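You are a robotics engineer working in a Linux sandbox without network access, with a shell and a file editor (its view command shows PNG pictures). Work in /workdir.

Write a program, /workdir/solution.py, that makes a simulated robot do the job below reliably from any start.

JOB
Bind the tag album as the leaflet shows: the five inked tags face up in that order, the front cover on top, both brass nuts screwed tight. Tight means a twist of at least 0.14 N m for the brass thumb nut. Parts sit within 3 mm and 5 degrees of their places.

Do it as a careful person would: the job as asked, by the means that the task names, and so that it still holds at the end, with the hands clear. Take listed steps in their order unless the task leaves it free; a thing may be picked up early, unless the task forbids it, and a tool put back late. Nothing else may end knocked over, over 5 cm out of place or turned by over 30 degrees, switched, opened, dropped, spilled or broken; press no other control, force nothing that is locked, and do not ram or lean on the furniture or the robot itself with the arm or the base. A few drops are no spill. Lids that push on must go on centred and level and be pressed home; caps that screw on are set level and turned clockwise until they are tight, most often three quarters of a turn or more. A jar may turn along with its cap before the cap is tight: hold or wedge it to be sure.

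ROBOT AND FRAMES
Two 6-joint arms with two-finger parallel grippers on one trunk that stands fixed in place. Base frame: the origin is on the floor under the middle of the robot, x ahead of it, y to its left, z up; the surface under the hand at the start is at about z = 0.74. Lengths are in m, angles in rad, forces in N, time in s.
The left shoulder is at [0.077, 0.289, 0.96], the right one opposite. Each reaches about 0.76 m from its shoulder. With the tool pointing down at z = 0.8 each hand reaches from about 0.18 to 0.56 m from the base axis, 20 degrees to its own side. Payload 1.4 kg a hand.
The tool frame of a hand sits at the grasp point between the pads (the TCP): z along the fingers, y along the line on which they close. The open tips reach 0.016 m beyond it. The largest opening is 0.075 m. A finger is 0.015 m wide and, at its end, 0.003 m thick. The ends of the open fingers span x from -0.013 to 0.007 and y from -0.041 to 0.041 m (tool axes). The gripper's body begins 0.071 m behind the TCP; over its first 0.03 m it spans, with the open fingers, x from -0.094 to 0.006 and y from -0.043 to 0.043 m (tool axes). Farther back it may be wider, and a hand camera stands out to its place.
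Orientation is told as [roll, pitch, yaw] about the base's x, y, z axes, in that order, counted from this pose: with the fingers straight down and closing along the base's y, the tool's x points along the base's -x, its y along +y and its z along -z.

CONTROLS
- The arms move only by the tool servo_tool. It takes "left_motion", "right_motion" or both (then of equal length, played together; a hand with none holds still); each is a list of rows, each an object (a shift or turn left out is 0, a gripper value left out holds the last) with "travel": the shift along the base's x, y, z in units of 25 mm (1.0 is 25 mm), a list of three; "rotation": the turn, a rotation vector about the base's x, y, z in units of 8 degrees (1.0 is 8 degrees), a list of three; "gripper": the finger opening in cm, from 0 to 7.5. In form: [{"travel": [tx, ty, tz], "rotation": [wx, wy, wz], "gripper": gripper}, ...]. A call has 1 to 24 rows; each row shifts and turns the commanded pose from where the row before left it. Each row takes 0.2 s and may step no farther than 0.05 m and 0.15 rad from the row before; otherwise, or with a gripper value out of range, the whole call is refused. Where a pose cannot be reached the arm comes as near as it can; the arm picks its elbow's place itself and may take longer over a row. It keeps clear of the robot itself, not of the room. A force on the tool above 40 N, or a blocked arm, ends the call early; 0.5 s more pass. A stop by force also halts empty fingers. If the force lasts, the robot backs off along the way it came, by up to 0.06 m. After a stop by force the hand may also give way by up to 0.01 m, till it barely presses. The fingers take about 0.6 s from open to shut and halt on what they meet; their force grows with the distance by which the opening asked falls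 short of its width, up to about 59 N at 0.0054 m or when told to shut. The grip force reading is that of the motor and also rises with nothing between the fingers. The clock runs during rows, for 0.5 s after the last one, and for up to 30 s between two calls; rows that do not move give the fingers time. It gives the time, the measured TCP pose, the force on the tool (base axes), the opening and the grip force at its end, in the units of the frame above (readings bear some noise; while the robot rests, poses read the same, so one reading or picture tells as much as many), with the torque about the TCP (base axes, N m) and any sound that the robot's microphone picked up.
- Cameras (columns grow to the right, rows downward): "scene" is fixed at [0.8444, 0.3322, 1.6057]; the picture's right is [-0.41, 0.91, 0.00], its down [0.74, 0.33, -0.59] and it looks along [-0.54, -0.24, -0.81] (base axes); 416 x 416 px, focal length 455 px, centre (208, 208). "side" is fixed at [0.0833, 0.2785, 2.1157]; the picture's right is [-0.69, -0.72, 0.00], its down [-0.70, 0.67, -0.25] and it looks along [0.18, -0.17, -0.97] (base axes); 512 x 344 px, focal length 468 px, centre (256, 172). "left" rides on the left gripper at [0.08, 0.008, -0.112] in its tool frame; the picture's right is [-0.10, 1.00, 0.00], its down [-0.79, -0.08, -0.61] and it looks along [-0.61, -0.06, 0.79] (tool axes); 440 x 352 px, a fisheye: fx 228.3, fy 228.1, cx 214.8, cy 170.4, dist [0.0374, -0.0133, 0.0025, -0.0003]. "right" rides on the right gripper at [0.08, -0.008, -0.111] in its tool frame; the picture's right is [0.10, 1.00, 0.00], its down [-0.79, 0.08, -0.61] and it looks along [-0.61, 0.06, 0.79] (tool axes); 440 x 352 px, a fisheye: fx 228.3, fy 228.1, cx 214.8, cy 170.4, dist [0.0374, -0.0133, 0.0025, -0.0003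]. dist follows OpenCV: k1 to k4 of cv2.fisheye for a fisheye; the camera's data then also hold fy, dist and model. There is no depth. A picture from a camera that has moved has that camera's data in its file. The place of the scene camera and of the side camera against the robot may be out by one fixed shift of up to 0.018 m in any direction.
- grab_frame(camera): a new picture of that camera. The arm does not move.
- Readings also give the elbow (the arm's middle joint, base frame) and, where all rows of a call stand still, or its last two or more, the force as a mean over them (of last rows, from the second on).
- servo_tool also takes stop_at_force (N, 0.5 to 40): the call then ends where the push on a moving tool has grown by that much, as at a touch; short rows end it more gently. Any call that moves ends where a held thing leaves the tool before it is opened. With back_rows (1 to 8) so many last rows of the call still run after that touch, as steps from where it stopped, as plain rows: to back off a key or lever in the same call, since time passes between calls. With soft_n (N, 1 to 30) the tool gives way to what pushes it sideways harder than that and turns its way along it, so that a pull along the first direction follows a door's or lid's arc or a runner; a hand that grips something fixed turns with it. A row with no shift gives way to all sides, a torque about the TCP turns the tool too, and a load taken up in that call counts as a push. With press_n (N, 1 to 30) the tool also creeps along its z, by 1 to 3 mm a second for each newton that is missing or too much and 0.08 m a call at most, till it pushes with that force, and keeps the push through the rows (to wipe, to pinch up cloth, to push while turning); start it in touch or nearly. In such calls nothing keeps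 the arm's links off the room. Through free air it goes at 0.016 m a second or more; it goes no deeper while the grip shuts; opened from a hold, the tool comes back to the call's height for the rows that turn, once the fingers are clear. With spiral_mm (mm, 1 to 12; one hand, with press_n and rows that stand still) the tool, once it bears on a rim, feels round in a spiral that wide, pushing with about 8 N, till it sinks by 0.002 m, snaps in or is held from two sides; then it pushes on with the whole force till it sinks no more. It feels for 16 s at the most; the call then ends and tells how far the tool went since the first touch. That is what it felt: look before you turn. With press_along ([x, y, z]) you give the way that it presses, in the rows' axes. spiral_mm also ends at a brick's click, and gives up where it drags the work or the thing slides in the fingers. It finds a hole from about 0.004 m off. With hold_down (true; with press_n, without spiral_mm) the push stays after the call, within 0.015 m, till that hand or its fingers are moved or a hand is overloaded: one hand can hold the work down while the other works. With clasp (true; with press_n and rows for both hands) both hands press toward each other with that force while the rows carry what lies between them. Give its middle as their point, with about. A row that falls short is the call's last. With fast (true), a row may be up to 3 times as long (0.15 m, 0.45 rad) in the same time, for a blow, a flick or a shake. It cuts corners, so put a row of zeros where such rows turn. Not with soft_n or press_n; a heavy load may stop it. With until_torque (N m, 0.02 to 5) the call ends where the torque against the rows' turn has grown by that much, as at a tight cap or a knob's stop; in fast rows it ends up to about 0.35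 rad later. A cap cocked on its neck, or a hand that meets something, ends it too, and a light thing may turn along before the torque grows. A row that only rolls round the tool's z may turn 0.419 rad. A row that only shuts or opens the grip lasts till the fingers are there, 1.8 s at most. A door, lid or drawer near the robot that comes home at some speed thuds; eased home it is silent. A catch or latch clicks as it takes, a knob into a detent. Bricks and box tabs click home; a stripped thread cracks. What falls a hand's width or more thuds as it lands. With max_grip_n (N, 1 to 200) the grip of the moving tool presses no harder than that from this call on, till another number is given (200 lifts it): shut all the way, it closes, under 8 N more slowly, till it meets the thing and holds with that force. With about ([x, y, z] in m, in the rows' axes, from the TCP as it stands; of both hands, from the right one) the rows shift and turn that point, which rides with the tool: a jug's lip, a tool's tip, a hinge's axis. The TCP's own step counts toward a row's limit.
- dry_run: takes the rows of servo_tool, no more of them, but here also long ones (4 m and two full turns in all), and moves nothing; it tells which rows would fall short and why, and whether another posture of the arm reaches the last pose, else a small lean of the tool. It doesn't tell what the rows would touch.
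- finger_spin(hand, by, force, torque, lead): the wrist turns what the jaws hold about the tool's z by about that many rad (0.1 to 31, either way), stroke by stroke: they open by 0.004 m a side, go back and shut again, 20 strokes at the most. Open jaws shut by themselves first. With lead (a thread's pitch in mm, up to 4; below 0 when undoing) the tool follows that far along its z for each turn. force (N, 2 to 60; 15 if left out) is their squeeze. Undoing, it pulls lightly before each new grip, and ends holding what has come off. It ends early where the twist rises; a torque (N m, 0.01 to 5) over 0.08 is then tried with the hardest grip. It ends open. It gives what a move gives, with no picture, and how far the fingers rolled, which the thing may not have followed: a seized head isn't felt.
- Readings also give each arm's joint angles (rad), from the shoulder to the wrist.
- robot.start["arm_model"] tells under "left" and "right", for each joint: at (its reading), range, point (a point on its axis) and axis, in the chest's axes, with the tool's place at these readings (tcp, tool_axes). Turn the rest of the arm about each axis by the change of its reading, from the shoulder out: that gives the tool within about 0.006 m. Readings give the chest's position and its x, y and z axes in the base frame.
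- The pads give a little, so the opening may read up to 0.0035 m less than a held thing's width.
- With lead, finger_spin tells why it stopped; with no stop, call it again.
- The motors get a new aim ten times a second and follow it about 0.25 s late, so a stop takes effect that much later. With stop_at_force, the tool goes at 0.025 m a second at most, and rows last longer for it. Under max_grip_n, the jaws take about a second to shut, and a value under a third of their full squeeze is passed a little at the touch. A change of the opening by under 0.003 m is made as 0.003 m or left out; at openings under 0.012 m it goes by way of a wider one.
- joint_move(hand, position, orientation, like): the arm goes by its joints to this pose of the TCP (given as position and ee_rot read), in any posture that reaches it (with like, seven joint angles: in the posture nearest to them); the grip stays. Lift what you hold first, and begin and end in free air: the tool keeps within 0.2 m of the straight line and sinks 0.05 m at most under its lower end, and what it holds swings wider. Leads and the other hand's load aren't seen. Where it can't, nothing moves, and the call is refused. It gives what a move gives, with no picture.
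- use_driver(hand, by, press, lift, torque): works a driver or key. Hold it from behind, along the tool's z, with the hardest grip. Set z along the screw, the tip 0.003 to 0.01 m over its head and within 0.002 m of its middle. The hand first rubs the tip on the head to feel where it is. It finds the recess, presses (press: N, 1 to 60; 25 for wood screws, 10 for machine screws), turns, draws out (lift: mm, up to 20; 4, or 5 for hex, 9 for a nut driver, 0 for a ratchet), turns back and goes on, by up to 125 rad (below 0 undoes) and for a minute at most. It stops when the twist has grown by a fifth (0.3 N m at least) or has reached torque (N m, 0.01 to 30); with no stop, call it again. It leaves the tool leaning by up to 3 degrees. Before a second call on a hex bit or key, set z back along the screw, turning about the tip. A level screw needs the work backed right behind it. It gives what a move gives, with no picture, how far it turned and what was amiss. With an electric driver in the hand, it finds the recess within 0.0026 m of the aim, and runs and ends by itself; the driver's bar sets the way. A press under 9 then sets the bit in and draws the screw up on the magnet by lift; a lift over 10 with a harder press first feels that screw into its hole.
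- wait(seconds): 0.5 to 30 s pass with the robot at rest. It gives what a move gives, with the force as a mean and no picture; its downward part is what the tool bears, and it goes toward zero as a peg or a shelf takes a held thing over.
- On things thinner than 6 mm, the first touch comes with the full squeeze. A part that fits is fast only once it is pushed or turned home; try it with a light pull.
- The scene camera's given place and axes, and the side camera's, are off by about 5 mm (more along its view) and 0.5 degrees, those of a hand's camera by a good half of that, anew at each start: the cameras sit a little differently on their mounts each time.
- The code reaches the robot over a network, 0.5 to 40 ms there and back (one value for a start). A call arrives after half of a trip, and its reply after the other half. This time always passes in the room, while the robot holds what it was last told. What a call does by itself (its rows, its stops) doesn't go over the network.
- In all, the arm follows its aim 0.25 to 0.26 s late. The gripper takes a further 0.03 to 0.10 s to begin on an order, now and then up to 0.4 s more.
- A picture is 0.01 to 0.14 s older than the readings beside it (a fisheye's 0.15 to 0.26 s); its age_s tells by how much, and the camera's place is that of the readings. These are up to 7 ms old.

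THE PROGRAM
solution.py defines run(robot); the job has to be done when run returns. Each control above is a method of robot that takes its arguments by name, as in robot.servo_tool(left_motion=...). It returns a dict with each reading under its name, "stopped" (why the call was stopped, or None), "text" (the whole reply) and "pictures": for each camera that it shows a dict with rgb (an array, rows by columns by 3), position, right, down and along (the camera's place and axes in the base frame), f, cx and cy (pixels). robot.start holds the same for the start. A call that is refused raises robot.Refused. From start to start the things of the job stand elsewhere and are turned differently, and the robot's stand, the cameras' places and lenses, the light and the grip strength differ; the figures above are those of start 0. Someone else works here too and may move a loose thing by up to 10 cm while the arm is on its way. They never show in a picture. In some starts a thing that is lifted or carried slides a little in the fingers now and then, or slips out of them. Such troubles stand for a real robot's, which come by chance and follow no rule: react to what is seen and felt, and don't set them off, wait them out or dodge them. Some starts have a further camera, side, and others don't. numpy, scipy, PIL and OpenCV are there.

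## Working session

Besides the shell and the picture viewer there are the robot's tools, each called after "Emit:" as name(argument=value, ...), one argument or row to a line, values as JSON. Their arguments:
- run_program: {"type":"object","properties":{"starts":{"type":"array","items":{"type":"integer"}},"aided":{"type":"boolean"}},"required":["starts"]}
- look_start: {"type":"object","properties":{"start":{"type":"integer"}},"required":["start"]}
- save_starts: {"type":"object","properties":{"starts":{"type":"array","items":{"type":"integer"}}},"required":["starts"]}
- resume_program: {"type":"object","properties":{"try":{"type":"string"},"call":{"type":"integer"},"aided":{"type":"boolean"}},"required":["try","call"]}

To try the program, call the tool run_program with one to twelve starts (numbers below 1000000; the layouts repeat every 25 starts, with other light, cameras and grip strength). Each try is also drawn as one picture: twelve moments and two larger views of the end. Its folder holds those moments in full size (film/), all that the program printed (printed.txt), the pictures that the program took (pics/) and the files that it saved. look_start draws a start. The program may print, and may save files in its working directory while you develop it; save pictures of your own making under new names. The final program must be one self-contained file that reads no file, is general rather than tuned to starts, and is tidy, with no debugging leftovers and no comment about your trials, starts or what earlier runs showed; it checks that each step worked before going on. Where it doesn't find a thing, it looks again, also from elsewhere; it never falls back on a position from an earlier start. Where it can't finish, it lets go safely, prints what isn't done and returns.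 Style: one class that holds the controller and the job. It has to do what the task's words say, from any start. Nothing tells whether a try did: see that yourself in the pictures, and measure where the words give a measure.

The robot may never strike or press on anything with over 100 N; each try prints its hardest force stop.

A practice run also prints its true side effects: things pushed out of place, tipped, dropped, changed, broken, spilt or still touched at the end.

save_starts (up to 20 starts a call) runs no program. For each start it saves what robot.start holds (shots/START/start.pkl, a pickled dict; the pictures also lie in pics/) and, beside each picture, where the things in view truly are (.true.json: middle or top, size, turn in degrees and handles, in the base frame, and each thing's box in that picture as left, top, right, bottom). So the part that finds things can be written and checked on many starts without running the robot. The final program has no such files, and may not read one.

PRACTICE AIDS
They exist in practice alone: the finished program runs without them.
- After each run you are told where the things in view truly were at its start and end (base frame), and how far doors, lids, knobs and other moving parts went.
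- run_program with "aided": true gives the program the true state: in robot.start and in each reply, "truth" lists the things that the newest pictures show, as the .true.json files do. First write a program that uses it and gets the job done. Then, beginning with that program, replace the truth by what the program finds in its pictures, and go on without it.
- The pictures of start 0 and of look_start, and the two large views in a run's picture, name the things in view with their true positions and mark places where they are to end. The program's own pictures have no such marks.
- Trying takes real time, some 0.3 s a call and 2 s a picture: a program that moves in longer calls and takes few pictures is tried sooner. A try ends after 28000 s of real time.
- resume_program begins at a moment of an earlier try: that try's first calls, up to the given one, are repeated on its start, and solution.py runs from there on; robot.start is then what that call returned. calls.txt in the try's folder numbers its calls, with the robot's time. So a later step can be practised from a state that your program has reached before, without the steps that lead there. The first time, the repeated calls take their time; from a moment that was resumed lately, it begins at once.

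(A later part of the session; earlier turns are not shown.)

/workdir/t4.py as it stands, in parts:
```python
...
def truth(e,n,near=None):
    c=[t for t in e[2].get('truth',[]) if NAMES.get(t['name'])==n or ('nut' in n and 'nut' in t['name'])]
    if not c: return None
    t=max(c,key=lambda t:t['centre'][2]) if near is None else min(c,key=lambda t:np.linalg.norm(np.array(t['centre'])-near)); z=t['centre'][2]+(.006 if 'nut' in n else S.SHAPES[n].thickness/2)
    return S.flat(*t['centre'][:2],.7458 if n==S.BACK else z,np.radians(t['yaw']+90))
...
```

Emit:
run_program(
  starts=[26,30,32,35,36,37,38,39,40,41,42,48],
  aided=true,
)

```text
start 26: the program ran to its end; ended at 1789 s after 1539 calls; force stops 0; side effects: album nut on the floor; picture: runs/028_start26/film.png
truly, at the start (base frame, m): album back middle [0.489, 0.073, 0.755], turned -8.0 degrees; blue album tag middle [0.488, 0.315, 0.757], turned -90.0 degrees; green album tag middle [0.626, 0.315, 0.757], turned -90.0 degrees; yellow album tag middle [0.488, 0.229, 0.757], turned -90.0 degrees; orange album tag middle [0.488, 0.401, 0.757], turned -90.0 degrees; pink album tag middle [0.491, -0.118, 0.757], turned -79.0 degrees; album front cover middle [0.508, -0.202, 0.758], turned -79.0 degrees; brass thumb nut middle [0.602, -0.102, 0.754], turned 101.0 degrees; brass thumb nut middle [0.616, -0.171, 0.754], turned 101.0 degrees; album tag board middle [0.55, 0.315, 0.748], turned -90.0 degrees
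truly, at the end (base frame, m): album back middle [0.419, 0.033, 0.755], turned -88.0 degrees; blue album tag middle [0.419, 0.033, 0.747], turned -88.0 degrees; green album tag middle [0.419, 0.033, 0.749], turned -88.0 degrees; yellow album tag middle [0.419, 0.033, 0.752], turned -88.0 degrees; orange album tag middle [0.419, 0.033, 0.754], turned -88.0 degrees; pink album tag middle [0.419, 0.033, 0.756], turned -88.0 degrees; album front cover middle [0.419, 0.033, 0.76], turned -88.0 degrees; brass thumb nut middle [0.212, 0.126, 0.006], turned 91.0 degrees; brass thumb nut middle [0.381, 0.096, 0.746], turned -141.0 degrees; album tag board middle [0.55, 0.315, 0.748], turned -90.0 degrees; album cover board middle [0.569, -0.19, 0.748], turned -79.0 degrees
Mishap: the first nut is not on its post.
Mishap: the first nut is out of reach.
Mishap: the first nut is not on its post.
Mishap: the first nut does not go onto the posts.
Mishap: the first nut does not go onto the posts.
Mishap: the first nut is not on its post.
Mishap: the first nut does not go onto the posts.
Mishap: the first nut does not go onto the posts.
Mishap: the first nut does not go onto the posts.
Mishap: the first nut does not go onto the posts.
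Mishap: the first nut does not go onto the posts.
Mishap: the first nut does not go onto the posts.
Not done: first nut, second nut.
calls 1540 pictures 697 cpu 135

start 30: the program ran to its end; ended at 1320 s after 903 calls; force stops 0; side effects: none; picture: runs/028_start30/film.png
truly, at the start (base frame, m): album back middle [0.394, -0.055, 0.755], turned -101.0 degrees; blue album tag middle [0.348, 0.189, 0.757], turned -79.0 degrees; green album tag middle [0.483, 0.217, 0.757], turned -79.0 degrees; yellow album tag middle [0.365, 0.105, 0.757], turned -79.0 degrees; orange album tag middle [0.331, 0.274, 0.757], turned -79.0 degrees; pink album tag middle [0.37, -0.242, 0.757], turned -97.0 degrees; album front cover middle [0.36, -0.327, 0.758], turned -97.0 degrees; brass thumb nut middle [0.481, -0.261, 0.754], turned 83.0 degrees; brass thumb nut middle [0.483, -0.315, 0.754], turned 160.0 degrees; album cover board middle [0.422, -0.335, 0.748], turned -97.0 degrees; album tag board middle [0.408, 0.202, 0.748], turned -79.0 degrees; album leaflet middle [0.696, -0.079, 0.873], turned -85.0 degrees
truly, at the end (base frame, m): album back middle [0.392, -0.024, 0.755], turned -111.0 degrees; blue album tag middle [0.392, -0.024, 0.747], turned -111.0 degrees; green album tag middle [0.392, -0.024, 0.749], turned -111.0 degrees; yellow album tag middle [0.392, -0.024, 0.752], turned -111.0 degrees; orange album tag middle [0.392, -0.024, 0.754], turned -111.0 degrees; pink album tag middle [0.392, -0.024, 0.757], turned -111.0 degrees; album front cover middle [0.392, -0.024, 0.76], turned -111.0 degrees; brass thumb nut middle [0.367, 0.005, 0.769], turned 71.0 degrees; brass thumb nut middle [0.427, -0.018, 0.769], turned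 153.0 degrees; album cover board middle [0.422, -0.335, 0.748], turned -97.0 degrees; album tag board middle [0.408, 0.202, 0.748], turned -79.0 degrees
The album is bound and both nuts are tight.
calls 904 pictures 404 cpu 85

start 32: the program ran to its end; ended at 1400 s after 930 calls; force stops 0; side effects: none; picture: runs/028_start32/film.png
truly, at the start (base frame, m): album back middle [0.495, -0.047, 0.755], turned 106.0 degrees; blue album tag middle [0.509, 0.211, 0.757], turned -89.0 degrees; green album tag middle [0.647, 0.213, 0.757], turned -89.0 degrees; yellow album tag middle [0.51, 0.125, 0.757], turned -89.0 degrees; orange album tag middle [0.507, 0.297, 0.757], turned -89.0 degrees; pink album tag middle [0.523, -0.247, 0.757], turned -87.0 degrees; album front cover middle [0.527, -0.333, 0.758], turned -87.0 degrees; brass thumb nut middle [0.635, -0.248, 0.754], turned 93.0 degrees; brass thumb nut middle [0.638, -0.318, 0.754], turned 93.0 degrees; album tag board middle [0.571, 0.212, 0.748], turned -89.0 degrees; album cover board middle [0.589, -0.33, 0.748], turned -87.0 degrees
truly, at the end (base frame, m): album back middle [0.436, -0.088, 0.755], turned -131.0 degrees; blue album tag middle [0.435, -0.088, 0.747], turned -131.0 degrees; green album tag middle [0.435, -0.088, 0.749], turned -131.0 degrees; yellow album tag middle [0.435, -0.088, 0.752], turned -131.0 degrees; orange album tag middle [0.436, -0.088, 0.754], turned -131.0 degrees; pink album tag middle [0.436, -0.088, 0.757], turned -131.0 degrees; album front cover middle [0.436, -0.088, 0.76], turned -131.0 degrees; brass thumb nut middle [0.47, -0.094, 0.769], turned -127.0 degrees; brass thumb nut middle [0.422, -0.052, 0.769], turned 39.0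 degrees; album cover board middle [0.589, -0.33, 0.748], turned -87.0 degrees; album tag board middle [0.571, 0.212, 0.748], turned -89.0 degrees
Mishap: the first nut is not on its post.
Mishap: a pose is out of the right arm's reach.
The album is bound and both nuts are tight.
calls 931 pictures 410 cpu 78

start 35: the program ran to its end; ended at 1366 s after 915 calls; force stops 0; side effects: none; picture: runs/028_start35/film.png
truly, at the start (base frame, m): album back middle [0.338, 0.039, 0.755], turned 64.0 degrees; blue album tag middle [0.35, 0.258, 0.757], turned -86.0 degrees; green album tag middle [0.487, 0.269, 0.757], turned -86.0 degrees; yellow album tag middle [0.356, 0.172, 0.757], turned -86.0 degrees; orange album tag middle [0.343, 0.344, 0.757], turned -86.0 degrees; pink album tag middle [0.358, -0.155, 0.757], turned -87.0 degrees; album front cover middle [0.363, -0.241, 0.758], turned -87.0 degrees; brass thumb nut middle [0.485, -0.159, 0.754], turned -46.0 degrees; brass thumb nut middle [0.474, -0.225, 0.754], turned 93.0 degrees; album tag board middle [0.411, 0.263, 0.748], turned -86.0 degrees; album cover board middle [0.425, -0.238, 0.748], turned -87.0 degrees; album leaflet middle [0.689, 0.007, 0.873], turned -93.0 degrees
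truly, at the end (base frame, m): album back middle [0.364, -0.022, 0.755], turned -99.0 degrees; blue album tag middle [0.364, -0.022, 0.747], turned -99.0 degrees; green album tag middle [0.364, -0.022, 0.749], turned -98.0 degrees; yellow album tag middle [0.364, -0.022, 0.752], turned -99.0 degrees; orange album tag middle [0.363, -0.022, 0.754], turned -99.0 degrees; pink album tag middle [0.363, -0.022, 0.757], turned -99.0 degrees; album front cover middle [0.363, -0.022, 0.76], turned -98.0 degrees; brass thumb nut middle [0.396, -0.009, 0.769], turned -59.0 degrees; brass thumb nut middle [0.333, 0.001, 0.769], turned 79.0 degrees; album cover board middle [0.425, -0.238, 0.748], turned -87.0 degrees; album tag board middle [0.411, 0.263, 0.748], turned -86.0 degrees
Mishap: the hand does not come to rest at the album back.
Mishap: the hand does not come to rest at the album back.
The album is bound and both nuts are tight.
calls 916 pictures 405 cpu 95

start 36: the program ran to its end; ended at 1487 s after 1067 calls; force stops 0; side effects: none; picture: runs/028_start36/film.png
truly, at the start (base frame, m): album back middle [0.465, -0.083, 0.755], turned 97.0 degrees; blue album tag middle [0.342, 0.143, 0.757], turned -88.0 degrees; green album tag middle [0.48, 0.149, 0.757], turned -88.0 degrees; yellow album tag middle [0.346, 0.057, 0.757], turned -88.0 degrees; orange album tag middle [0.338, 0.229, 0.757], turned -88.0 degrees; pink album tag middle [0.348, -0.285, 0.757], turned -94.0 degrees; album front cover middle [0.342, -0.371, 0.758], turned -94.0 degrees; brass thumb nut middle [0.446, -0.294, 0.754], turned 54.0 degrees; brass thumb nut middle [0.455, -0.368, 0.754], turned 86.0 degrees; album tag board middle [0.404, 0.146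, 0.748], turned -88.0 degrees; album cover board middle [0.404, -0.375, 0.748], turned -94.0 degrees; album leaflet middle [0.699, -0.141, 0.873], turned -102.0 degrees
truly, at the end (base frame, m): album back middle [0.382, -0.077, 0.755], turned -91.0 degrees; blue album tag middle [0.382, -0.078, 0.747], turned -91.0 degrees; green album tag middle [0.382, -0.078, 0.749], turned -91.0 degrees; yellow album tag middle [0.381, -0.078, 0.752], turned -91.0 degrees; orange album tag middle [0.381, -0.077, 0.754], turned -91.0 degrees; pink album tag middle [0.381, -0.077, 0.757], turned -91.0 degrees; album front cover middle [0.381, -0.077, 0.76], turned -91.0 degrees; brass thumb nut middle [0.412, -0.06, 0.771], turned -62.0 degrees; brass thumb nut middle [0.348, -0.058, 0.769], turned 93.0 degrees; album cover board middle [0.404, -0.375, 0.748], turned -94.0 degrees; album tag board middle [0.404, 0.146, 0.748], turned -88.0 degrees
Mishap: the first nut is not where it was.
Mishap: the hand does not come to rest at the album back.
Mishap: the hand does not come to rest at the album back.
Mishap: the hand does not come to rest at the album back.
Mishap: the hand does not come to rest at the album back.
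Mishap: the hand does not come to rest at the album back.
Mishap: the hand does not come to rest at the album back.
Mishap: the hand does not come to rest at the album back.
Mishap: the hand does not come to rest at the album back.
Mishap: the hand does not come to rest at the album back.
Mishap: the hand does not come to rest at the album back.
Not done: second nut.
calls 1068 pictures 477 cpu 93

start 37: the program ran to its end; ended at 1428 s after 929 calls; force stops 0; side effects: none; picture: runs/028_start37/film.png
truly, at the start (base frame, m): album back middle [0.46, -0.042, 0.755], turned 89.0 degrees; blue album tag middle [0.342, 0.168, 0.757], turned -86.0 degrees; green album tag middle [0.479, 0.177, 0.757], turned -86.0 degrees; yellow album tag middle [0.347, 0.082, 0.757], turned -86.0 degrees; orange album tag middle [0.336, 0.253, 0.757], turned -86.0 degrees; pink album tag middle [0.35, -0.239, 0.757], turned -89.0 degrees; album front cover middle [0.351, -0.325, 0.758], turned -89.0 degrees; brass thumb nut middle [0.473, -0.26, 0.754], turned 125.0 degrees; brass thumb nut middle [0.467, -0.3, 0.754], turned 167.0 degrees; album tag board middle [0.403, 0.172, 0.748], turned -86.0 degrees; album cover board middle [0.413, -0.324, 0.748], turned -89.0 degrees; album leaflet middle [0.689, -0.032, 0.873], turned -89.0 degrees
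truly, at the end (base frame, m): album back middle [0.351, -0.036, 0.755], turned -123.0 degrees; blue album tag middle [0.351, -0.036, 0.747], turned -123.0 degrees; green album tag middle [0.351, -0.036, 0.749], turned -123.0 degrees; yellow album tag middle [0.35, -0.036, 0.752], turned -123.0 degrees; orange album tag middle [0.351, -0.036, 0.754], turned -123.0 degrees; pink album tag middle [0.351, -0.036, 0.757], turned -123.0 degrees; album front cover middle [0.35, -0.036, 0.76], turned -123.0 degrees; brass thumb nut middle [0.332, -0.003, 0.769], turned 91.0 degrees; brass thumb nut middle [0.386, -0.038, 0.769], turned 139.0 degrees; album cover board middle [0.413, -0.324, 0.748], turned -89.0 degrees; album tag board middle [0.403, 0.172, 0.748], turned -86.0 degrees
Mishap: the right arm stopped early (stopped in row 24 (right hand): the held thing left the tool; the commanded pose is now the measured one).
Mishap: the left arm stopped early (stopped in row 4 (left hand): the held thing left the tool; the commanded pose is now the measured one).
Mishap: the album back did not come up with the fingers.
The album is bound and both nuts are tight.
calls 930 pictures 408 cpu 87

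start 38: the program ran to its end; ended at 1410 s after 970 calls; force stops 0; side effects: none; picture: runs/028_start38/film.png
truly, at the start (base frame, m): album back middle [0.465, -0.056, 0.755], turned 58.0 degrees; blue album tag middle [0.401, 0.201, 0.757], turned -107.0 degrees; green album tag middle [0.533, 0.161, 0.757], turned -107.0 degrees; yellow album tag middle [0.376, 0.118, 0.757], turned -107.0 degrees; orange album tag middle [0.426, 0.283, 0.757], turned -107.0 degrees; pink album tag middle [0.439, -0.218, 0.757], turned -100.0 degrees; album front cover middle [0.423, -0.303, 0.758], turned -100.0 degrees; brass thumb nut middle [0.562, -0.264, 0.754], turned 156.0 degrees; brass thumb nut middle [0.535, -0.313, 0.754], turned 80.0 degrees; album cover board middle [0.484, -0.314, 0.748], turned -100.0 degrees; album tag board middle [0.46, 0.183, 0.748], turned -107.0 degrees
truly, at the end (base frame, m): album back middle [0.369, -0.047, 0.755], turned -100.0 degrees; blue album tag middle [0.37, -0.047, 0.747], turned -100.0 degrees; green album tag middle [0.37, -0.047, 0.749], turned -100.0 degrees; yellow album tag middle [0.37, -0.047, 0.752], turned -100.0 degrees; orange album tag middle [0.369, -0.047, 0.754], turned -100.0 degrees; pink album tag middle [0.369, -0.047, 0.757], turned -100.0 degrees; album front cover middle [0.369, -0.047, 0.76], turned -100.0 degrees; brass thumb nut middle [0.339, -0.023, 0.769], turned 140.0 degrees; brass thumb nut middle [0.402, -0.034, 0.769], turned 66.0 degrees; album cover board middle [0.484, -0.314, 0.748], turned -100.0 degrees; album tag board middle [0.46, 0.183, 0.748], turned -107.0 degrees
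The album is bound and both nuts are tight.
calls 971 pictures 432 cpu 88

start 39: the program ran to its end; ended at 1270 s after 854 calls; force stops 0; side effects: none; picture: runs/028_start39/film.png
truly, at the start (base frame, m): album back middle [0.526, 0.09, 0.755], turned 90.0 degrees; blue album tag middle [0.477, 0.358, 0.757], turned -85.0 degrees; green album tag middle [0.614, 0.372, 0.757], turned -85.0 degrees; yellow album tag middle [0.485, 0.273, 0.757], turned -85.0 degrees; orange album tag middle [0.468, 0.444, 0.757], turned -85.0 degrees; pink album tag middle [0.461, -0.098, 0.757], turned -91.0 degrees; album front cover middle [0.459, -0.184, 0.758], turned -91.0 degrees; brass thumb nut middle [0.573, -0.106, 0.754], turned 89.0 degrees; brass thumb nut middle [0.571, -0.176, 0.754], turned 89.0 degrees; album cover board middle [0.521, -0.185, 0.748], turned -91.0 degrees; album tag board middle [0.538, 0.364, 0.748], turned -85.0 degrees
truly, at the end (base frame, m): album back middle [0.407, 0.067, 0.755], turned -118.0 degrees; blue album tag middle [0.407, 0.067, 0.747], turned -118.0 degrees; green album tag middle [0.407, 0.067, 0.749], turned -118.0 degrees; yellow album tag middle [0.407, 0.067, 0.752], turned -118.0 degrees; orange album tag middle [0.407, 0.067, 0.754], turned -118.0 degrees; pink album tag middle [0.407, 0.067, 0.757], turned -118.0 degrees; album front cover middle [0.406, 0.067, 0.76], turned -118.0 degrees; brass thumb nut middle [0.385, 0.099, 0.769], turned 48.0 degrees; brass thumb nut middle [0.442, 0.069, 0.769], turned 72.0 degrees; album tag board middle [0.538, 0.364, 0.748], turned -85.0 degrees; album cover board middle [0.521, -0.185, 0.748], turned -91.0 degrees
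Mishap: the first nut is not where it was.
The album is bound and both nuts are tight.
calls 855 pictures 377 cpu 77

start 40: the program ran to its end; ended at 1301 s after 845 calls; force stops 0; side effects: none; picture: runs/028_start40/film.png
truly, at the start (base frame, m): album back middle [0.412, 0.006, 0.755], turned -146.0 degrees; blue album tag middle [0.425, 0.248, 0.757], turned -88.0 degrees; green album tag middle [0.563, 0.254, 0.757], turned -88.0 degrees; yellow album tag middle [0.429, 0.162, 0.757], turned -88.0 degrees; orange album tag middle [0.421, 0.334, 0.757], turned -88.0 degrees; pink album tag middle [0.378, -0.193, 0.757], turned -79.0 degrees; album front cover middle [0.394, -0.277, 0.758], turned -79.0 degrees; brass thumb nut middle [0.474, -0.197, 0.754], turned 134.0 degrees; brass thumb nut middle [0.502, -0.247, 0.754], turned 101.0 degrees; album tag board middle [0.487, 0.251, 0.748], turned -88.0 degrees; album cover board middle [0.455, -0.266, 0.748], turned -79.0 degrees; album leaflet middle [0.77, 0.113, 0.873], turned -98.0 degrees
truly, at the end (base frame, m): album back middle [0.354, -0.034, 0.755], turned -120.0 degrees; blue album tag middle [0.354, -0.034, 0.747], turned -120.0 degrees; green album tag middle [0.354, -0.034, 0.749], turned -119.0 degrees; yellow album tag middle [0.354, -0.034, 0.752], turned -119.0 degrees; orange album tag middle [0.354, -0.034, 0.754], turned -119.0 degrees; pink album tag middle [0.354, -0.034, 0.757], turned -119.0 degrees; album front cover middle [0.353, -0.034, 0.76], turned -119.0 degrees; brass thumb nut middle [0.389, -0.033, 0.769], turned 103.0 degrees; brass thumb nut middle [0.333, -0.002, 0.769], turned 71.0 degrees; album cover board middle [0.455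, -0.266, 0.748], turned -79.0 degrees; album tag board middle [0.487, 0.251, 0.748], turned -88.0 degrees
The album is bound and both nuts are tight.
calls 846 pictures 373 cpu 85

start 41: the program ran to its end; ended at 2184 s after 1582 calls; force stops 0; side effects: none; picture: runs/028_start41/film.png
truly, at the start (base frame, m): album back middle [0.314, -0.032, 0.755], turned -13.0 degrees; blue album tag middle [0.298, 0.26, 0.757], turned -116.0 degrees; green album tag middle [0.421, 0.198, 0.757], turned -116.0 degrees; yellow album tag middle [0.259, 0.183, 0.757], turned -116.0 degrees; orange album tag middle [0.336, 0.337, 0.757], turned -116.0 degrees; pink album tag middle [0.32, -0.182, 0.757], turned -86.0 degrees; album front cover middle [0.327, -0.268, 0.758], turned -86.0 degrees; brass thumb nut middle [0.432, -0.18, 0.754], turned 94.0 degrees; brass thumb nut middle [0.437, -0.25, 0.754], turned 94.0 degrees; album tag board middle [0.353, 0.232, 0.748], turned -116.0 degrees; album cover board middle [0.388, -0.264, 0.748], turned -86.0 degrees; album leaflet middle [0.661, -0.107, 0.873], turned -95.0 degrees
truly, at the end (base frame, m): album back middle [0.378, -0.041, 0.755], turned -108.0 degrees; blue album tag middle [0.378, -0.042, 0.747], turned -107.0 degrees; green album tag middle [0.378, -0.042, 0.749], turned -107.0 degrees; yellow album tag middle [0.378, -0.041, 0.752], turned -107.0 degrees; orange album tag middle [0.377, -0.041, 0.754], turned -107.0 degrees; pink album tag middle [0.377, -0.041, 0.757], turned -107.0 degrees; album front cover middle [0.377, -0.041, 0.76], turned -107.0 degrees; brass thumb nut middle [0.412, -0.033, 0.769], turned -95.0 degrees; brass thumb nut middle [0.351, -0.014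, 0.769], turned 69.0 degrees; album cover board middle [0.388, -0.264, 0.748], turned -86.0 degrees; album tag board middle [0.353, 0.232, 0.748], turned -116.0 degrees
Mishap: the hand does not come to rest at the album back.
Mishap: the hand does not come to rest at the album back.
Mishap: the hand does not come to rest at the album back.
Mishap: the hand does not come to rest at the album back.
Mishap: the hand does not come to rest at the album back.
Mishap: the hand does not come to rest at the album back.
Mishap: the hand does not come to rest at the album back.
Mishap: the hand does not come to rest at the album back.
Mishap: the hand does not come to rest at the album back.
Mishap: the hand does not come to rest at the album back.
Mishap: the hand does not come to rest at the album back.
Mishap: the hand does not come to rest at the album back.
Mishap: the hand does not come to rest at the album back.
Mishap: the hand does not come to rest at the album back.
Mishap: the hand does not come to rest at the album back.
Mishap: the hand does not come to rest at the album back.
Mishap: the hand does not come to rest at the album back.
Mishap: the hand does not come to rest at the album back.
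Mishap: the hand does not come to rest at the album back.
Mishap: the hand does not come to rest at the album back.
Mishap: the hand does not come to rest at the album back.
Mishap: the hand does not come to rest at the album back.
Not done: second nut.
calls 1583 pictures 694 cpu 152

start 42: the program ran to its end; ended at 674 s after 508 calls; force stops 0; side effects: none; picture: runs/028_start42/film.png
truly, at the start (base frame, m): album back middle [0.434, -0.054, 0.755], turned -76.0 degrees; blue album tag middle [0.348, 0.246, 0.757], turned -99.0 degrees; green album tag middle [0.485, 0.225, 0.757], turned -99.0 degrees; yellow album tag middle [0.335, 0.161, 0.757], turned -99.0 degrees; orange album tag middle [0.362, 0.331, 0.757], turned -99.0 degrees; pink album tag middle [0.338, -0.199, 0.757], turned -90.0 degrees; album front cover middle [0.338, -0.285, 0.758], turned -90.0 degrees; brass thumb nut middle [0.45, -0.205, 0.754], turned 90.0 degrees; brass thumb nut middle [0.45, -0.275, 0.754], turned 90.0 degrees; album tag board middle [0.41, 0.236, 0.748], turned -99.0 degrees; album cover board middle [0.4, -0.285, 0.748], turned -90.0 degrees; album leaflet middle [0.697, -0.127, 0.873], turned -83.0 degrees
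truly, at the end (base frame, m): album back middle [0.37, -0.02, 0.755], turned -87.0 degrees; blue album tag middle [0.371, -0.019, 0.747], turned -87.0 degrees; green album tag middle [0.37, -0.019, 0.749], turned -87.0 degrees; yellow album tag middle [0.371, -0.019, 0.752], turned -87.0 degrees; orange album tag middle [0.371, -0.019, 0.754], turned -87.0 degrees; pink album tag middle [0.37, -0.02, 0.756], turned -87.0 degrees; album front cover middle [0.37, -0.02, 0.76], turned -88.0 degrees; brass thumb nut middle [0.376, -0.249, 0.754], turned 96.0 degrees; brass thumb nut middle [0.48, -0.305, 0.754], turned 79.0 degrees; album cover board middle [0.4, -0.285, 0.748], turned -90.0 degrees; album tag board middle [0.41, 0.236, 0.748], turned -99.0 degrees
Mishap: the first nut is not where it was.
Mishap: the right arm stopped early (stopped in row 3 (right hand): the held thing left the tool; the commanded pose is now the measured one).
Mishap: the right arm stopped early (stopped in row 1 (right hand): the held thing left the tool; the commanded pose is now the measured one).
Mishap: the fingers missed the first nut.
Mishap: the fingers missed the first nut.
Mishap: the right arm stopped early (stopped in row 1 (right hand): the held thing left the tool; the commanded pose is now the measured one).
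Mishap: the right arm stopped early (stopped in row 2 (right hand): the held thing left the tool; the commanded pose is now the measured one).
Mishap: the right arm stopped early (stopped in row 3 (right hand): the held thing left the tool; the commanded pose is now the measured one).
Mishap: the right arm stopped early (stopped in row 2 (right hand): the held thing left the tool; the commanded pose is now the measured one).
Mishap: the right arm stopped early (stopped in row 1 (right hand): the held thing left the tool; the commanded pose is now the measured one).
Not done: first nut, second nut.
calls 509 pictures 232 cpu 62

start 48: the program ran to its end; ended at 1268 s after 800 calls; force stops 0; side effects: none; picture: runs/028_start48/film.png
truly, at the start (base frame, m): album back middle [0.323, -0.036, 0.755], turned 180.0 degrees; blue album tag middle [0.31, 0.243, 0.757], turned -100.0 degrees; green album tag middle [0.446, 0.219, 0.757], turned -100.0 degrees; yellow album tag middle [0.295, 0.158, 0.757], turned -100.0 degrees; orange album tag middle [0.325, 0.327, 0.757], turned -100.0 degrees; pink album tag middle [0.308, -0.186, 0.757], turned -96.0 degrees; album front cover middle [0.298, -0.272, 0.758], turned -96.0 degrees; brass thumb nut middle [0.418, -0.204, 0.754], turned 84.0 degrees; brass thumb nut middle [0.411, -0.274, 0.754], turned 84.0 degrees; album cover board middle [0.36, -0.278, 0.748], turned -96.0 degrees; album tag board middle [0.371, 0.232, 0.748], turned -100.0 degrees; album leaflet middle [0.689, 0.047, 0.873], turned -98.0 degrees
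truly, at the end (base frame, m): album back middle [0.37, -0.021, 0.755], turned -134.0 degrees; blue album tag middle [0.37, -0.021, 0.747], turned -134.0 degrees; green album tag middle [0.37, -0.021, 0.749], turned -134.0 degrees; yellow album tag middle [0.37, -0.021, 0.752], turned -134.0 degrees; orange album tag middle [0.37, -0.021, 0.754], turned -134.0 degrees; pink album tag middle [0.37, -0.021, 0.757], turned -134.0 degrees; album front cover middle [0.369, -0.02, 0.76], turned -134.0 degrees; brass thumb nut middle [0.404, -0.029, 0.769], turned 65.0 degrees; brass thumb nut middle [0.358, 0.016, 0.769], turned 39.0 degrees; album cover board middle [0.36, -0.278, 0.748], turned -96.0 degrees; album tag board middle [0.371, 0.232, 0.748], turned -100.0 degrees
Mishap: the second nut is not where it was.
The album is bound and both nuts are tight.
calls 801 pictures 352 cpu 91
```

```bash
cd /workdir && export OMP_NUM_THREADS=1 && sed -i "s/t\['centre'\]\[2\]+(.006 if/t['centre'][2]+(.005 if/" t4.py && python n1.py 028 | cut -c1-220 | grep -v "^028_start26.*grip" | head -90
```

```text
   306 err[-4.9 -4.8  4.5] tilt[0, 1] | 5.5 | 1.8 (1.2 1.4) | 1.7 | 0.9 | -2.1 => nut seen 0.0 [-34. 18. 32.3]
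   373 err[-3.  -3.4  2.1] tilt[1, 180] | 5.1 | 3.2 (0.9 0.7) | 3.2 | 3. | 0.8 | 0.7 | -2.4 => nut seen 0.3333333333333333 [-34. 18. 32.2]
   459 err[-1.3  2.1  0. ] tilt[0, 179] | 6. | -0.2 (0.9 -1.4) | -0.4 | -0.5 | -0.7 | -0.9 PULL -0.9 [2.4] dz6.1
   482 err[-2.3  0.6 -0.6] tilt[0, 171] | 6.4 | -0.1 (0.3 -0.6) | -0.1 | -0.6 | -0.9 | -1.3 PULL -1.3 [2.7] dz7.3
   499 err[-2.8 -0.1 -0.1] tilt[0, 168] | 4.9 | 0.1 (-0.6 0.2) | -0.2 | -0.2 | -0.7 | -1.2 PULL -1.2 [2.9] dz7.3
   516 err[-3.2  1.   0.3] tilt[0, 168] | 6.3 | -0.2 (1.3 -1.2) | -0.3 | -0.7 | -1. | -1.4 PULL -1.4 [3.1] dz7.2
   533 err[-2.5  0.5 -0.7] tilt[0, 168] | 4.3 | 0. (0.7 1.) | -0. | -0. | -0.2 | -0.5 PULL -0.5 [4.3] dz7.4
   550 err[-2.5  0.7 -0.4] tilt[0, 169] | 6.6 | -0. (-0.4 -1.2) | -0.1 | -0.2 | -0.4 | -0.7 PULL -0.7 [2.9] dz6.3 => MISHAP the first nut does not go onto the posts
   594 err[-2.4  2.1  0.3] tilt[0, 179] | 6.3 | 0.9 (0.1 -0.2) | 0.9 | 1. | 0.8 | 0.4 PULL 0.4 [5.4] dz7.1
   609 err[-2.7  2.2 -0. ] tilt[0, 180] | 5. | 0.7 (0.1 -0.2) | 0.8 | 0.6 | 0.6 | 0.5 PULL 0.5 [5.7] dz7.3
   626 err[-3.3  1.7  0.8] tilt[0, 179] | 6.8 | 1. (-1.1 0.8) | 0.9 | 0.9 | 0.7 | 0.8
   641 err[-2.2  1.9  0.7] tilt[0, 179] | 4.7 | 0.7 (1.8 -1.6) | 0.6 | 0.6 | 0.4 | 0.3 PULL 0.3 [3.2] dz1.4
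   657 err[-2.   1.6  0.9] tilt[0, 179] | 6.9 | 0.6 (1.4 0.5) | 0.6 | 0.5 | 0.5 | 0.4 PULL 0.4 [3.6] dz5.8
   672 err[-2.2  1.5  0.6] tilt[0, 178] | 5.6 | 0.2 (-0.4 -1.7) | 0.2 | 0.1 | 0.2 | 0.1 PULL 0.1 [4.2] dz6.2 => MISHAP the first nut does not go onto the posts
   722 err[ 6.4 -6.6 -7.2] tilt[1, 180] | 4.8 | -4.7 (-2.2 1.4) => nut seen 0.125 [-34.2 18.2 30.4]
   769 err[-2.5  1.3  0.1] tilt[0, 179] | 7.1 | 0.7 (-0.3 -0.) | 0.7 | 0.8 | 0.8 | 0.7 PULL 0.7 [3.8] dz1.8
   786 err[-1.8  1.8  0.3] tilt[0, 179] | 6.3 | 0.6 (-0.1 -0.6) | 0.8 | 0.7 | 0.7 | 0.3 PULL 0.3 [5.8] dz8.1
   805 err[-1.8  1.4  0.2] tilt[0, 177] | 6.2 | 0.8 (-1.4 0.7) | 0.7 | 0.5 | 0.6 | 0.4 PULL 0.4 [5.2] dz2.8
   822 err[-2.8  1.1  0. ] tilt[0, 177] | 6. | 0.4 (1.1 -0.5) | 0.4 | 0.2 | 0.2 | 0.1 PULL 0.1 [5.3] dz7.5
   839 err[-2.8  1.2  0.2] tilt[0, 177] | 5.2 | 0.3 (1.4 0.3) | 0.4 | 0.2 | 0.2 | 0. PULL 0.0 [6.5] dz9.0
   858 err[-2.9  1.2  0.4] tilt[0, 176] | 5.4 | 0.4 (-0.1 -1.5) | 0.4 | 0.3 | 0.2 | 0.1 PULL 0.1 [3.] dz5.4 => MISHAP the first nut does not go onto the posts
   904 err[-2.6  2.5  0.9] tilt[0, 179] | 4.9 | 0.9 (0.7 -0.6) | 1. | 0.9 | 0.9 | 0.8
   917 err[-2.9  2.1 -0.1] tilt[0, 179] | 3.9 | 1. (0.7 -0.3) | 0.8 | 0.8 | 0.7 | 0.7 PULL 0.7 [4.6] dz6.4
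   936 err[-2.5  2.3 -0. ] tilt[0, 179] | 6. | 0.9 (-0.6 0.6) | 1. | 1. | 0.9 | 0.8
   949 err[-1.9  1.7  0.6] tilt[0, 180] | 4.6 | 0.8 (1.5 -1.3) | 0.8 | 0.7 | 0.6 | 0.3 PULL 0.3 [4.1] dz6.3
   970 err[-2.5  1.  -0. ] tilt[0, 178] | 7. | 0.7 (1. 0.6) | 0.7 | 0.6 | 0.6 | 0.6 PULL 0.6 [3.] dz5.1
   985 err[-2.8  1.5  0.4] tilt[0, 178] | 6.4 | 0.7 (-0.4 -0.9) | 0.6 | 0.5 | 0.5 | 0.4 PULL 0.4 [5.5] dz7.6 => MISHAP the first nut does not go onto the posts
   1035 err[-1.9  2.2  0.5] tilt[0, 179] | 5.5 | 0.8 (0.1 -0.5) | 0.8 | 0.7 | 0.8 | 0.6 PULL 0.6 [4.8] dz6.8
   1052 err[-2.2  1.8  0.2] tilt[0, 180] | 5.2 | 0.7 (-0.2 0.1) | 0.8 | 0.8 | 0.8 | 0.7 PULL 0.7 [3.8] dz5.7
   1075 err[-2.9  1.6 -0. ] tilt[0, 180] | 7. | 0.9 (-0.4 0.2) | 0.7 | 0.8 | 0.8 | 0.7 PULL 0.7 [6.5] dz8.2
   1096 err[-2.5  1.7  0.7] tilt[0, 179] | 5.7 | 0.8 (1.4 -1.) | 0.7 | 0.6 | 0.2 | -0. PULL -0.0 [2.3] dz1.7
   1113 err[-2.4  2.  -0.2] tilt[0, 176] | 5.8 | 0.3 (1.4 0.4) | 0.3 | 0.3 | 0.2 | 0.1 PULL 0.1 [6.] dz3.1
   1131 err[-3.1  1.2 -0.5] tilt[0, 175] | 4.5 | 0.5 (-0.9 -0.9) | 0.3 | 0.4 | 0.2 | 0.1 PULL 0.1 [3.3] dz0.9 => MISHAP the first nut does not go onto the posts
   1180 err[-2.   1.9  0.2] tilt[0, 179] | 7.2 | 1.1 (0.4 -0.6) | 1. | 1. | 1. | 0.8
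   1195 err[-2.8  2.5  0.4] tilt[0, 179] | 5.4 | 1.1 (0.3 -0.3) | 1. | 1. | 0.9 | 0.6 PULL 0.6 [5.] dz7.0
   1212 err[-2.3  1.1 -0.2] tilt[0, 179] | 5.8 | 0.9 (-0.4 0.4) | 0.9 | 0.9 | 0.8 | 0.9
   1227 err[-2.7  1.2  0.2] tilt[0, 179] | 5.2 | 0.9 (1.5 -0.7) | 0.8 | 0.8 | 0.8 | 0.6 PULL 0.6 [6.1] dz8.0
   1242 err[-2.7  1.7  0. ] tilt[0, 179] | 5. | 0.8 (1.5 0.8) | 1. | 0.9 | 0.9 | 0.7 PULL 0.7 [5.9] dz7.8
   1259 err[-3.3  1.7  0.5] tilt[0, 179] | 6.5 | 0.9 (-0.6 -0.9) | 0.9 | 0.8 | 0.7 | 0.9 => MISHAP the first nut does not go onto the posts
   1299 err[-2.4  2.4  1. ] tilt[0, 179] | 7. | 1.2 (0.2 -1.1) | 1.1 | 0.9 | 1. | 1.
   1314 err[-2.2  2.3  0.6] tilt[0, 179] | 5.6 | 1. (0.7 -0.5) | 0.9 | 0.8 | 0.8 | 0.7 PULL 0.7 [4.5] dz3.0
   1330 err[-2.4  1.9 -0.1] tilt[0, 179] | 4.9 | 1. (-1.3 0.9) | 0.9 | 1. | 0.9 | 0.8
   1347 err[-3.   1.3  0.6] tilt[0, 180] | 5.6 | 0.7 (1. -0.4) | 0.8 | 0.8 | 0.7 | 0.7 PULL 0.7 [4.7] dz6.6
   1364 err[-2.9  1.1  0.6] tilt[0, 179] | 6.6 | 0.7 (1.8 0.4) | 0.6 | 0.6 | 0.5 | 0.6 PULL 0.6 [7.3] dz9.1
   1385 err[-1.5  1.7 -0.3] tilt[0, 179] | 6.7 | 0.3 (0.2 -1.8) | 0.4 | 0.4 | 0.3 | 0.2 PULL 0.2 [4.3] dz6.4 => MISHAP the first nut does not go onto the posts
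   1427 err[-1.6  2.3  0.5] tilt[0, 179] | 6.5 | 0.9 (-0. -0.4) | 0.9 | 0.9 | 0.8 | 0.9
   1440 err[-1.9  2.3  0.1] tilt[0, 179] | 4.1 | 0.9 (0.5 0.2) | 0.8 | 0.8 | 0.7 | 0.6 PULL 0.6 [4.5] dz3.4
   1464 err[-2.2  1.7  0.2] tilt[0, 178] | 6.2 | 0.9 (-1.5 1.1) | 0.9 | 0.8 | 0.9 | 0.7 PULL 0.7 [5.] dz7.1
   1483 err[-2.3  2.1 -0.2] tilt[0, 179] | 4.8 | 0.7 (1. -0.8) | 0.8 | 0.8 | 0.8 | 0.8 PULL 0.8 [6.1] dz8.3
   1502 err[-2.5  1.2  0.3] tilt[0, 179] | 7.3 | 0.7 (1. 0.8) | 0.8 | 0.8 | 0.8 | 0.8
   1517 err[-2.6  1.7  0. ] tilt[0, 179] | 4. | 0.5 (-0.1 -1.5) | 0.7 | 0.5 | 0.6 | 0.5 PULL 0.5 [6.2] dz3.2 => MISHAP the first nut does not go onto the posts
028_start30 305 366s r nut grip 0.25
   327 err[-0.7 -0.1  0.3] tilt[1, 0] | 6.3 | -2. (-0.2 -0.4) => nut seen 0.625 [-34. 18.1 32.6]
028_start30 596 834s r nut grip 0.25
   622 err[ 0.2  0.7 -0.2] tilt[0, 1] | 5.8 | -2.8 (0.6 0.) => nut seen 0.5833333333333334 [30.2 17.9 32.7]
028_start32 273 357s r nut grip 0.45
   297 err[-3.7 -3.3  2.8] tilt[1, 0] | 7.9 | 3.5 (1.7 1.4) | 2.3 | -3.4 => nut seen 0.375 [-34.1 18.2 32.8]
028_start32 335 446s r nut grip 0.35
 => MISHAP a pose is out of the right arm's reach
028_start32 346 464s r nut grip 0.45
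   370 err[-0.  -0.6  0. ] tilt[0, 1] | 8. | 4.4 (1.6 0.8) | 4.3 | 4.5 | 4.3 | 4.3
   385 err[ 2.1  1.4 -0.8] tilt[0, 1] | 7.2 | 3.1 (0.8 0.6) | 3.1 | 2.9 | 2.5 | 0. | 0.1 | 0.1 | 0.1 | -0. PULL -0.0 [5.2] dz7.2
   410 err[ 1.6  1.1 -0.1] tilt[0, 6] | 4.9 | -0. (-1.1 -0.1) | -0. | -0.1 | -2.3 => nut seen 0.7916666666666666 [-34.2 18.1 33.4]
028_start32 678 973s r nut grip 0.25
   700 err[ 0.7 -0.4  0.1] tilt[1, 0] | 6.1 | -2.5 (0.2 -0.3) => nut seen 0.5833333333333334 [30.2 17.8 32.5]
028_start35 269 348s r nut grip 0.25
   289 err[-0.5 -0.4  1.4] tilt[0, 1] | 6.4 | -2.6 (-0.4 -0.4) => nut seen 0.625 [-34.1 18.1 32.7]
028_start35 540 799s r nut grip 0.25
   564 err[-0.5 -0.4  0.2] tilt[0, 0] | 6.2 | -2.2 (-0.1 -0.2) => nut seen 0.5416666666666666 [30.2 17.9 32.7]
028_start36 285 382s r nut grip 0.25
 => MISHAP the first nut is not where it was
028_start36 295 398s r nut grip 0.25
   323 err[-1.8 -1.1  1.2] tilt[0, 1] | 6.2 | 2.3 (0.6 0.7) | 2.3 | 2.2 | 2.2 | 2.3
   338 err[-0.1  0.  -0.1] tilt[0, 1] | 5.9 | -1.9 (-0.2 0.1) => nut seen 0.5 [-33.9 18.1 33.1]
028_start36 589 857s r nut grip 0.25
   611 err[ 0.  -1.3 -0.1] tilt[1, 0] | 4.9 | -2.1 (0.1 -0.6) => nut seen 0.5416666666666666 [30.2 17.9 32.7]
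028_start37 379 505s r nut grip 0.25
   401 err[ 0.  -0.3  0.7] tilt[1, 0] | 6.7 | -1.8 (-0.3 -0.3) => nut seen 0.7083333333333334 [-34.3 18.2 33.1]
028_start37 691 1003s r nut grip 0.25
   711 err[ 0.5 -0.1  0.3] tilt[0, 1] | 7.3 | -2.5 (0.2 -0.2) => nut seen 0.5833333333333334 [30.2 17.9 32.6]
028_start38 368 450s r nut grip 0.25
   390 err[-0.4 -1.4  1.5] tilt[1, 0] | 5.5 | 2.2 (0.7 1.3) | 2.2 | 2.2 | 2. | 0.8 PULL 0.8 [5.6] dz7.5
   409 err[-0.8 -1.3  0.4] tilt[9, 0] | 5.4 | -0.7 (-0.6 -0.6) | -0.7 | -0.4 | -0.8 | -0.9 PULL -0.9 [-1.] dz0.8 => nut seen 0.75 [-34.2 18.3 33.2]
028_start38 708 969s r nut grip 0.25
   736 err[-0.2 -0.8  0.6] tilt[0, 1] | 4.6 | -1.9 (0.3 -0.5) => nut seen 0.5833333333333334 [30.2 17.8 32.9]
028_start39 307 373s r nut grip 0.35
 => MISHAP the first nut is not where it was
028_start39 317 388s r nut grip 0.45
   349 err[-1.8 -2.7  2.1] tilt[1, 0] | 5.1 | 2.8 (1.1 1.4) | 2.8 | 2.9 | 2.8 | 2.7
   364 err[-0.6  0.2  1.1] tilt[0, 0] | 5.1 | -1.9 (-0.3 0.1) => nut seen 0.7083333333333334 [-34.2 18.2 33. ]
```

```bash
cd /workdir && export OMP_NUM_THREADS=1 && cat t5.py; grep -v "signs" runs/028_start26/notes.txt | awk '$1>=272 && $1<=308' | cut -c1-150; python vw.py 028_start26 274-304 -s 0.75 -c 4 -b 0,0,440,300
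```

```text
from vw import *
S=build()
exec(open('t4.py').read().split('R=[]')[0].split('S=build()')[1])
run=sys.argv[1]; L=load_log(run); lo,hi=map(int,sys.argv[2].split('-'))
for i in range(lo,hi+1):
    if L[i][0]=='grab_frame' and isinstance(L[i][3],dict):
        b,v,m=restore(S,L,i); s='%d z%.3f off%s '%(i,b.tool()[2,3],np.round(b.arm.offset*1000).astype(int))
        for n in b.places:
            T=truth(L[i],n,b.place(n)[:3,3]) if 'board' not in n else None
            e=m['edges'].get(n); s+=' | %s %s'%(n.split()[0],'%d/%d'%(e[1].sum(),len(e[1])) if e else '-')
            if T is not None: s+=' %s'%np.round((b.place(n)[:3,3]-T[:3,3])*1000,1)
        J=b.jacobian(); print(s,' sz%.1f'%(1000*np.sqrt(J[2]@b.spread[:6,:6]@J[2])))
274 337s r seated front cover 1.0 [-0.3  0.1 -0.4  1.3  3.8 -6. ]
274 337s r == screw first nut
276 340s r try first nut 0.84 24 1.0
276 340s r nut grip 0.45
282 346s r settle 0 2.1 [-1.6 -0.9 -2.6  1.2  5.7 -0.8]
284 348s r settle 1 1.66 [-1.1 -0.7 -2.2  1.3  3.2  3.7]
286 350s r settle 2 2.28 [-1.8 -1.1 -2.7  1.5  4.7  2.6]
288 351s r settle 3 1.74 [ 2.2  0.2  1.4  4.3 -7.9  6.2]
290 353s r settle 4 1.11 [-1.5 -0.7 -0.2  0.   8.   6.2]
291 355s r grip first nut 0.019 23.9
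292 355s r refit first nut 7 12 12
304 368s r settle 0 2.64 [ 1.9  1.4  1.2  3.9 -9.9 -2.9]
306 370s r settle 1 0.37 [  0.   -0.1   0.4  -0.4  -0.1 -12.2]
306 370s r lower 0 [1.6 1.8 5.5] 0.0 0 [0.1, -0.4, 0.8]
308 372s r lower 1 [1.2 1.4 1.8] 0.1 0 [-1.9, -2.4, 4.5]
```

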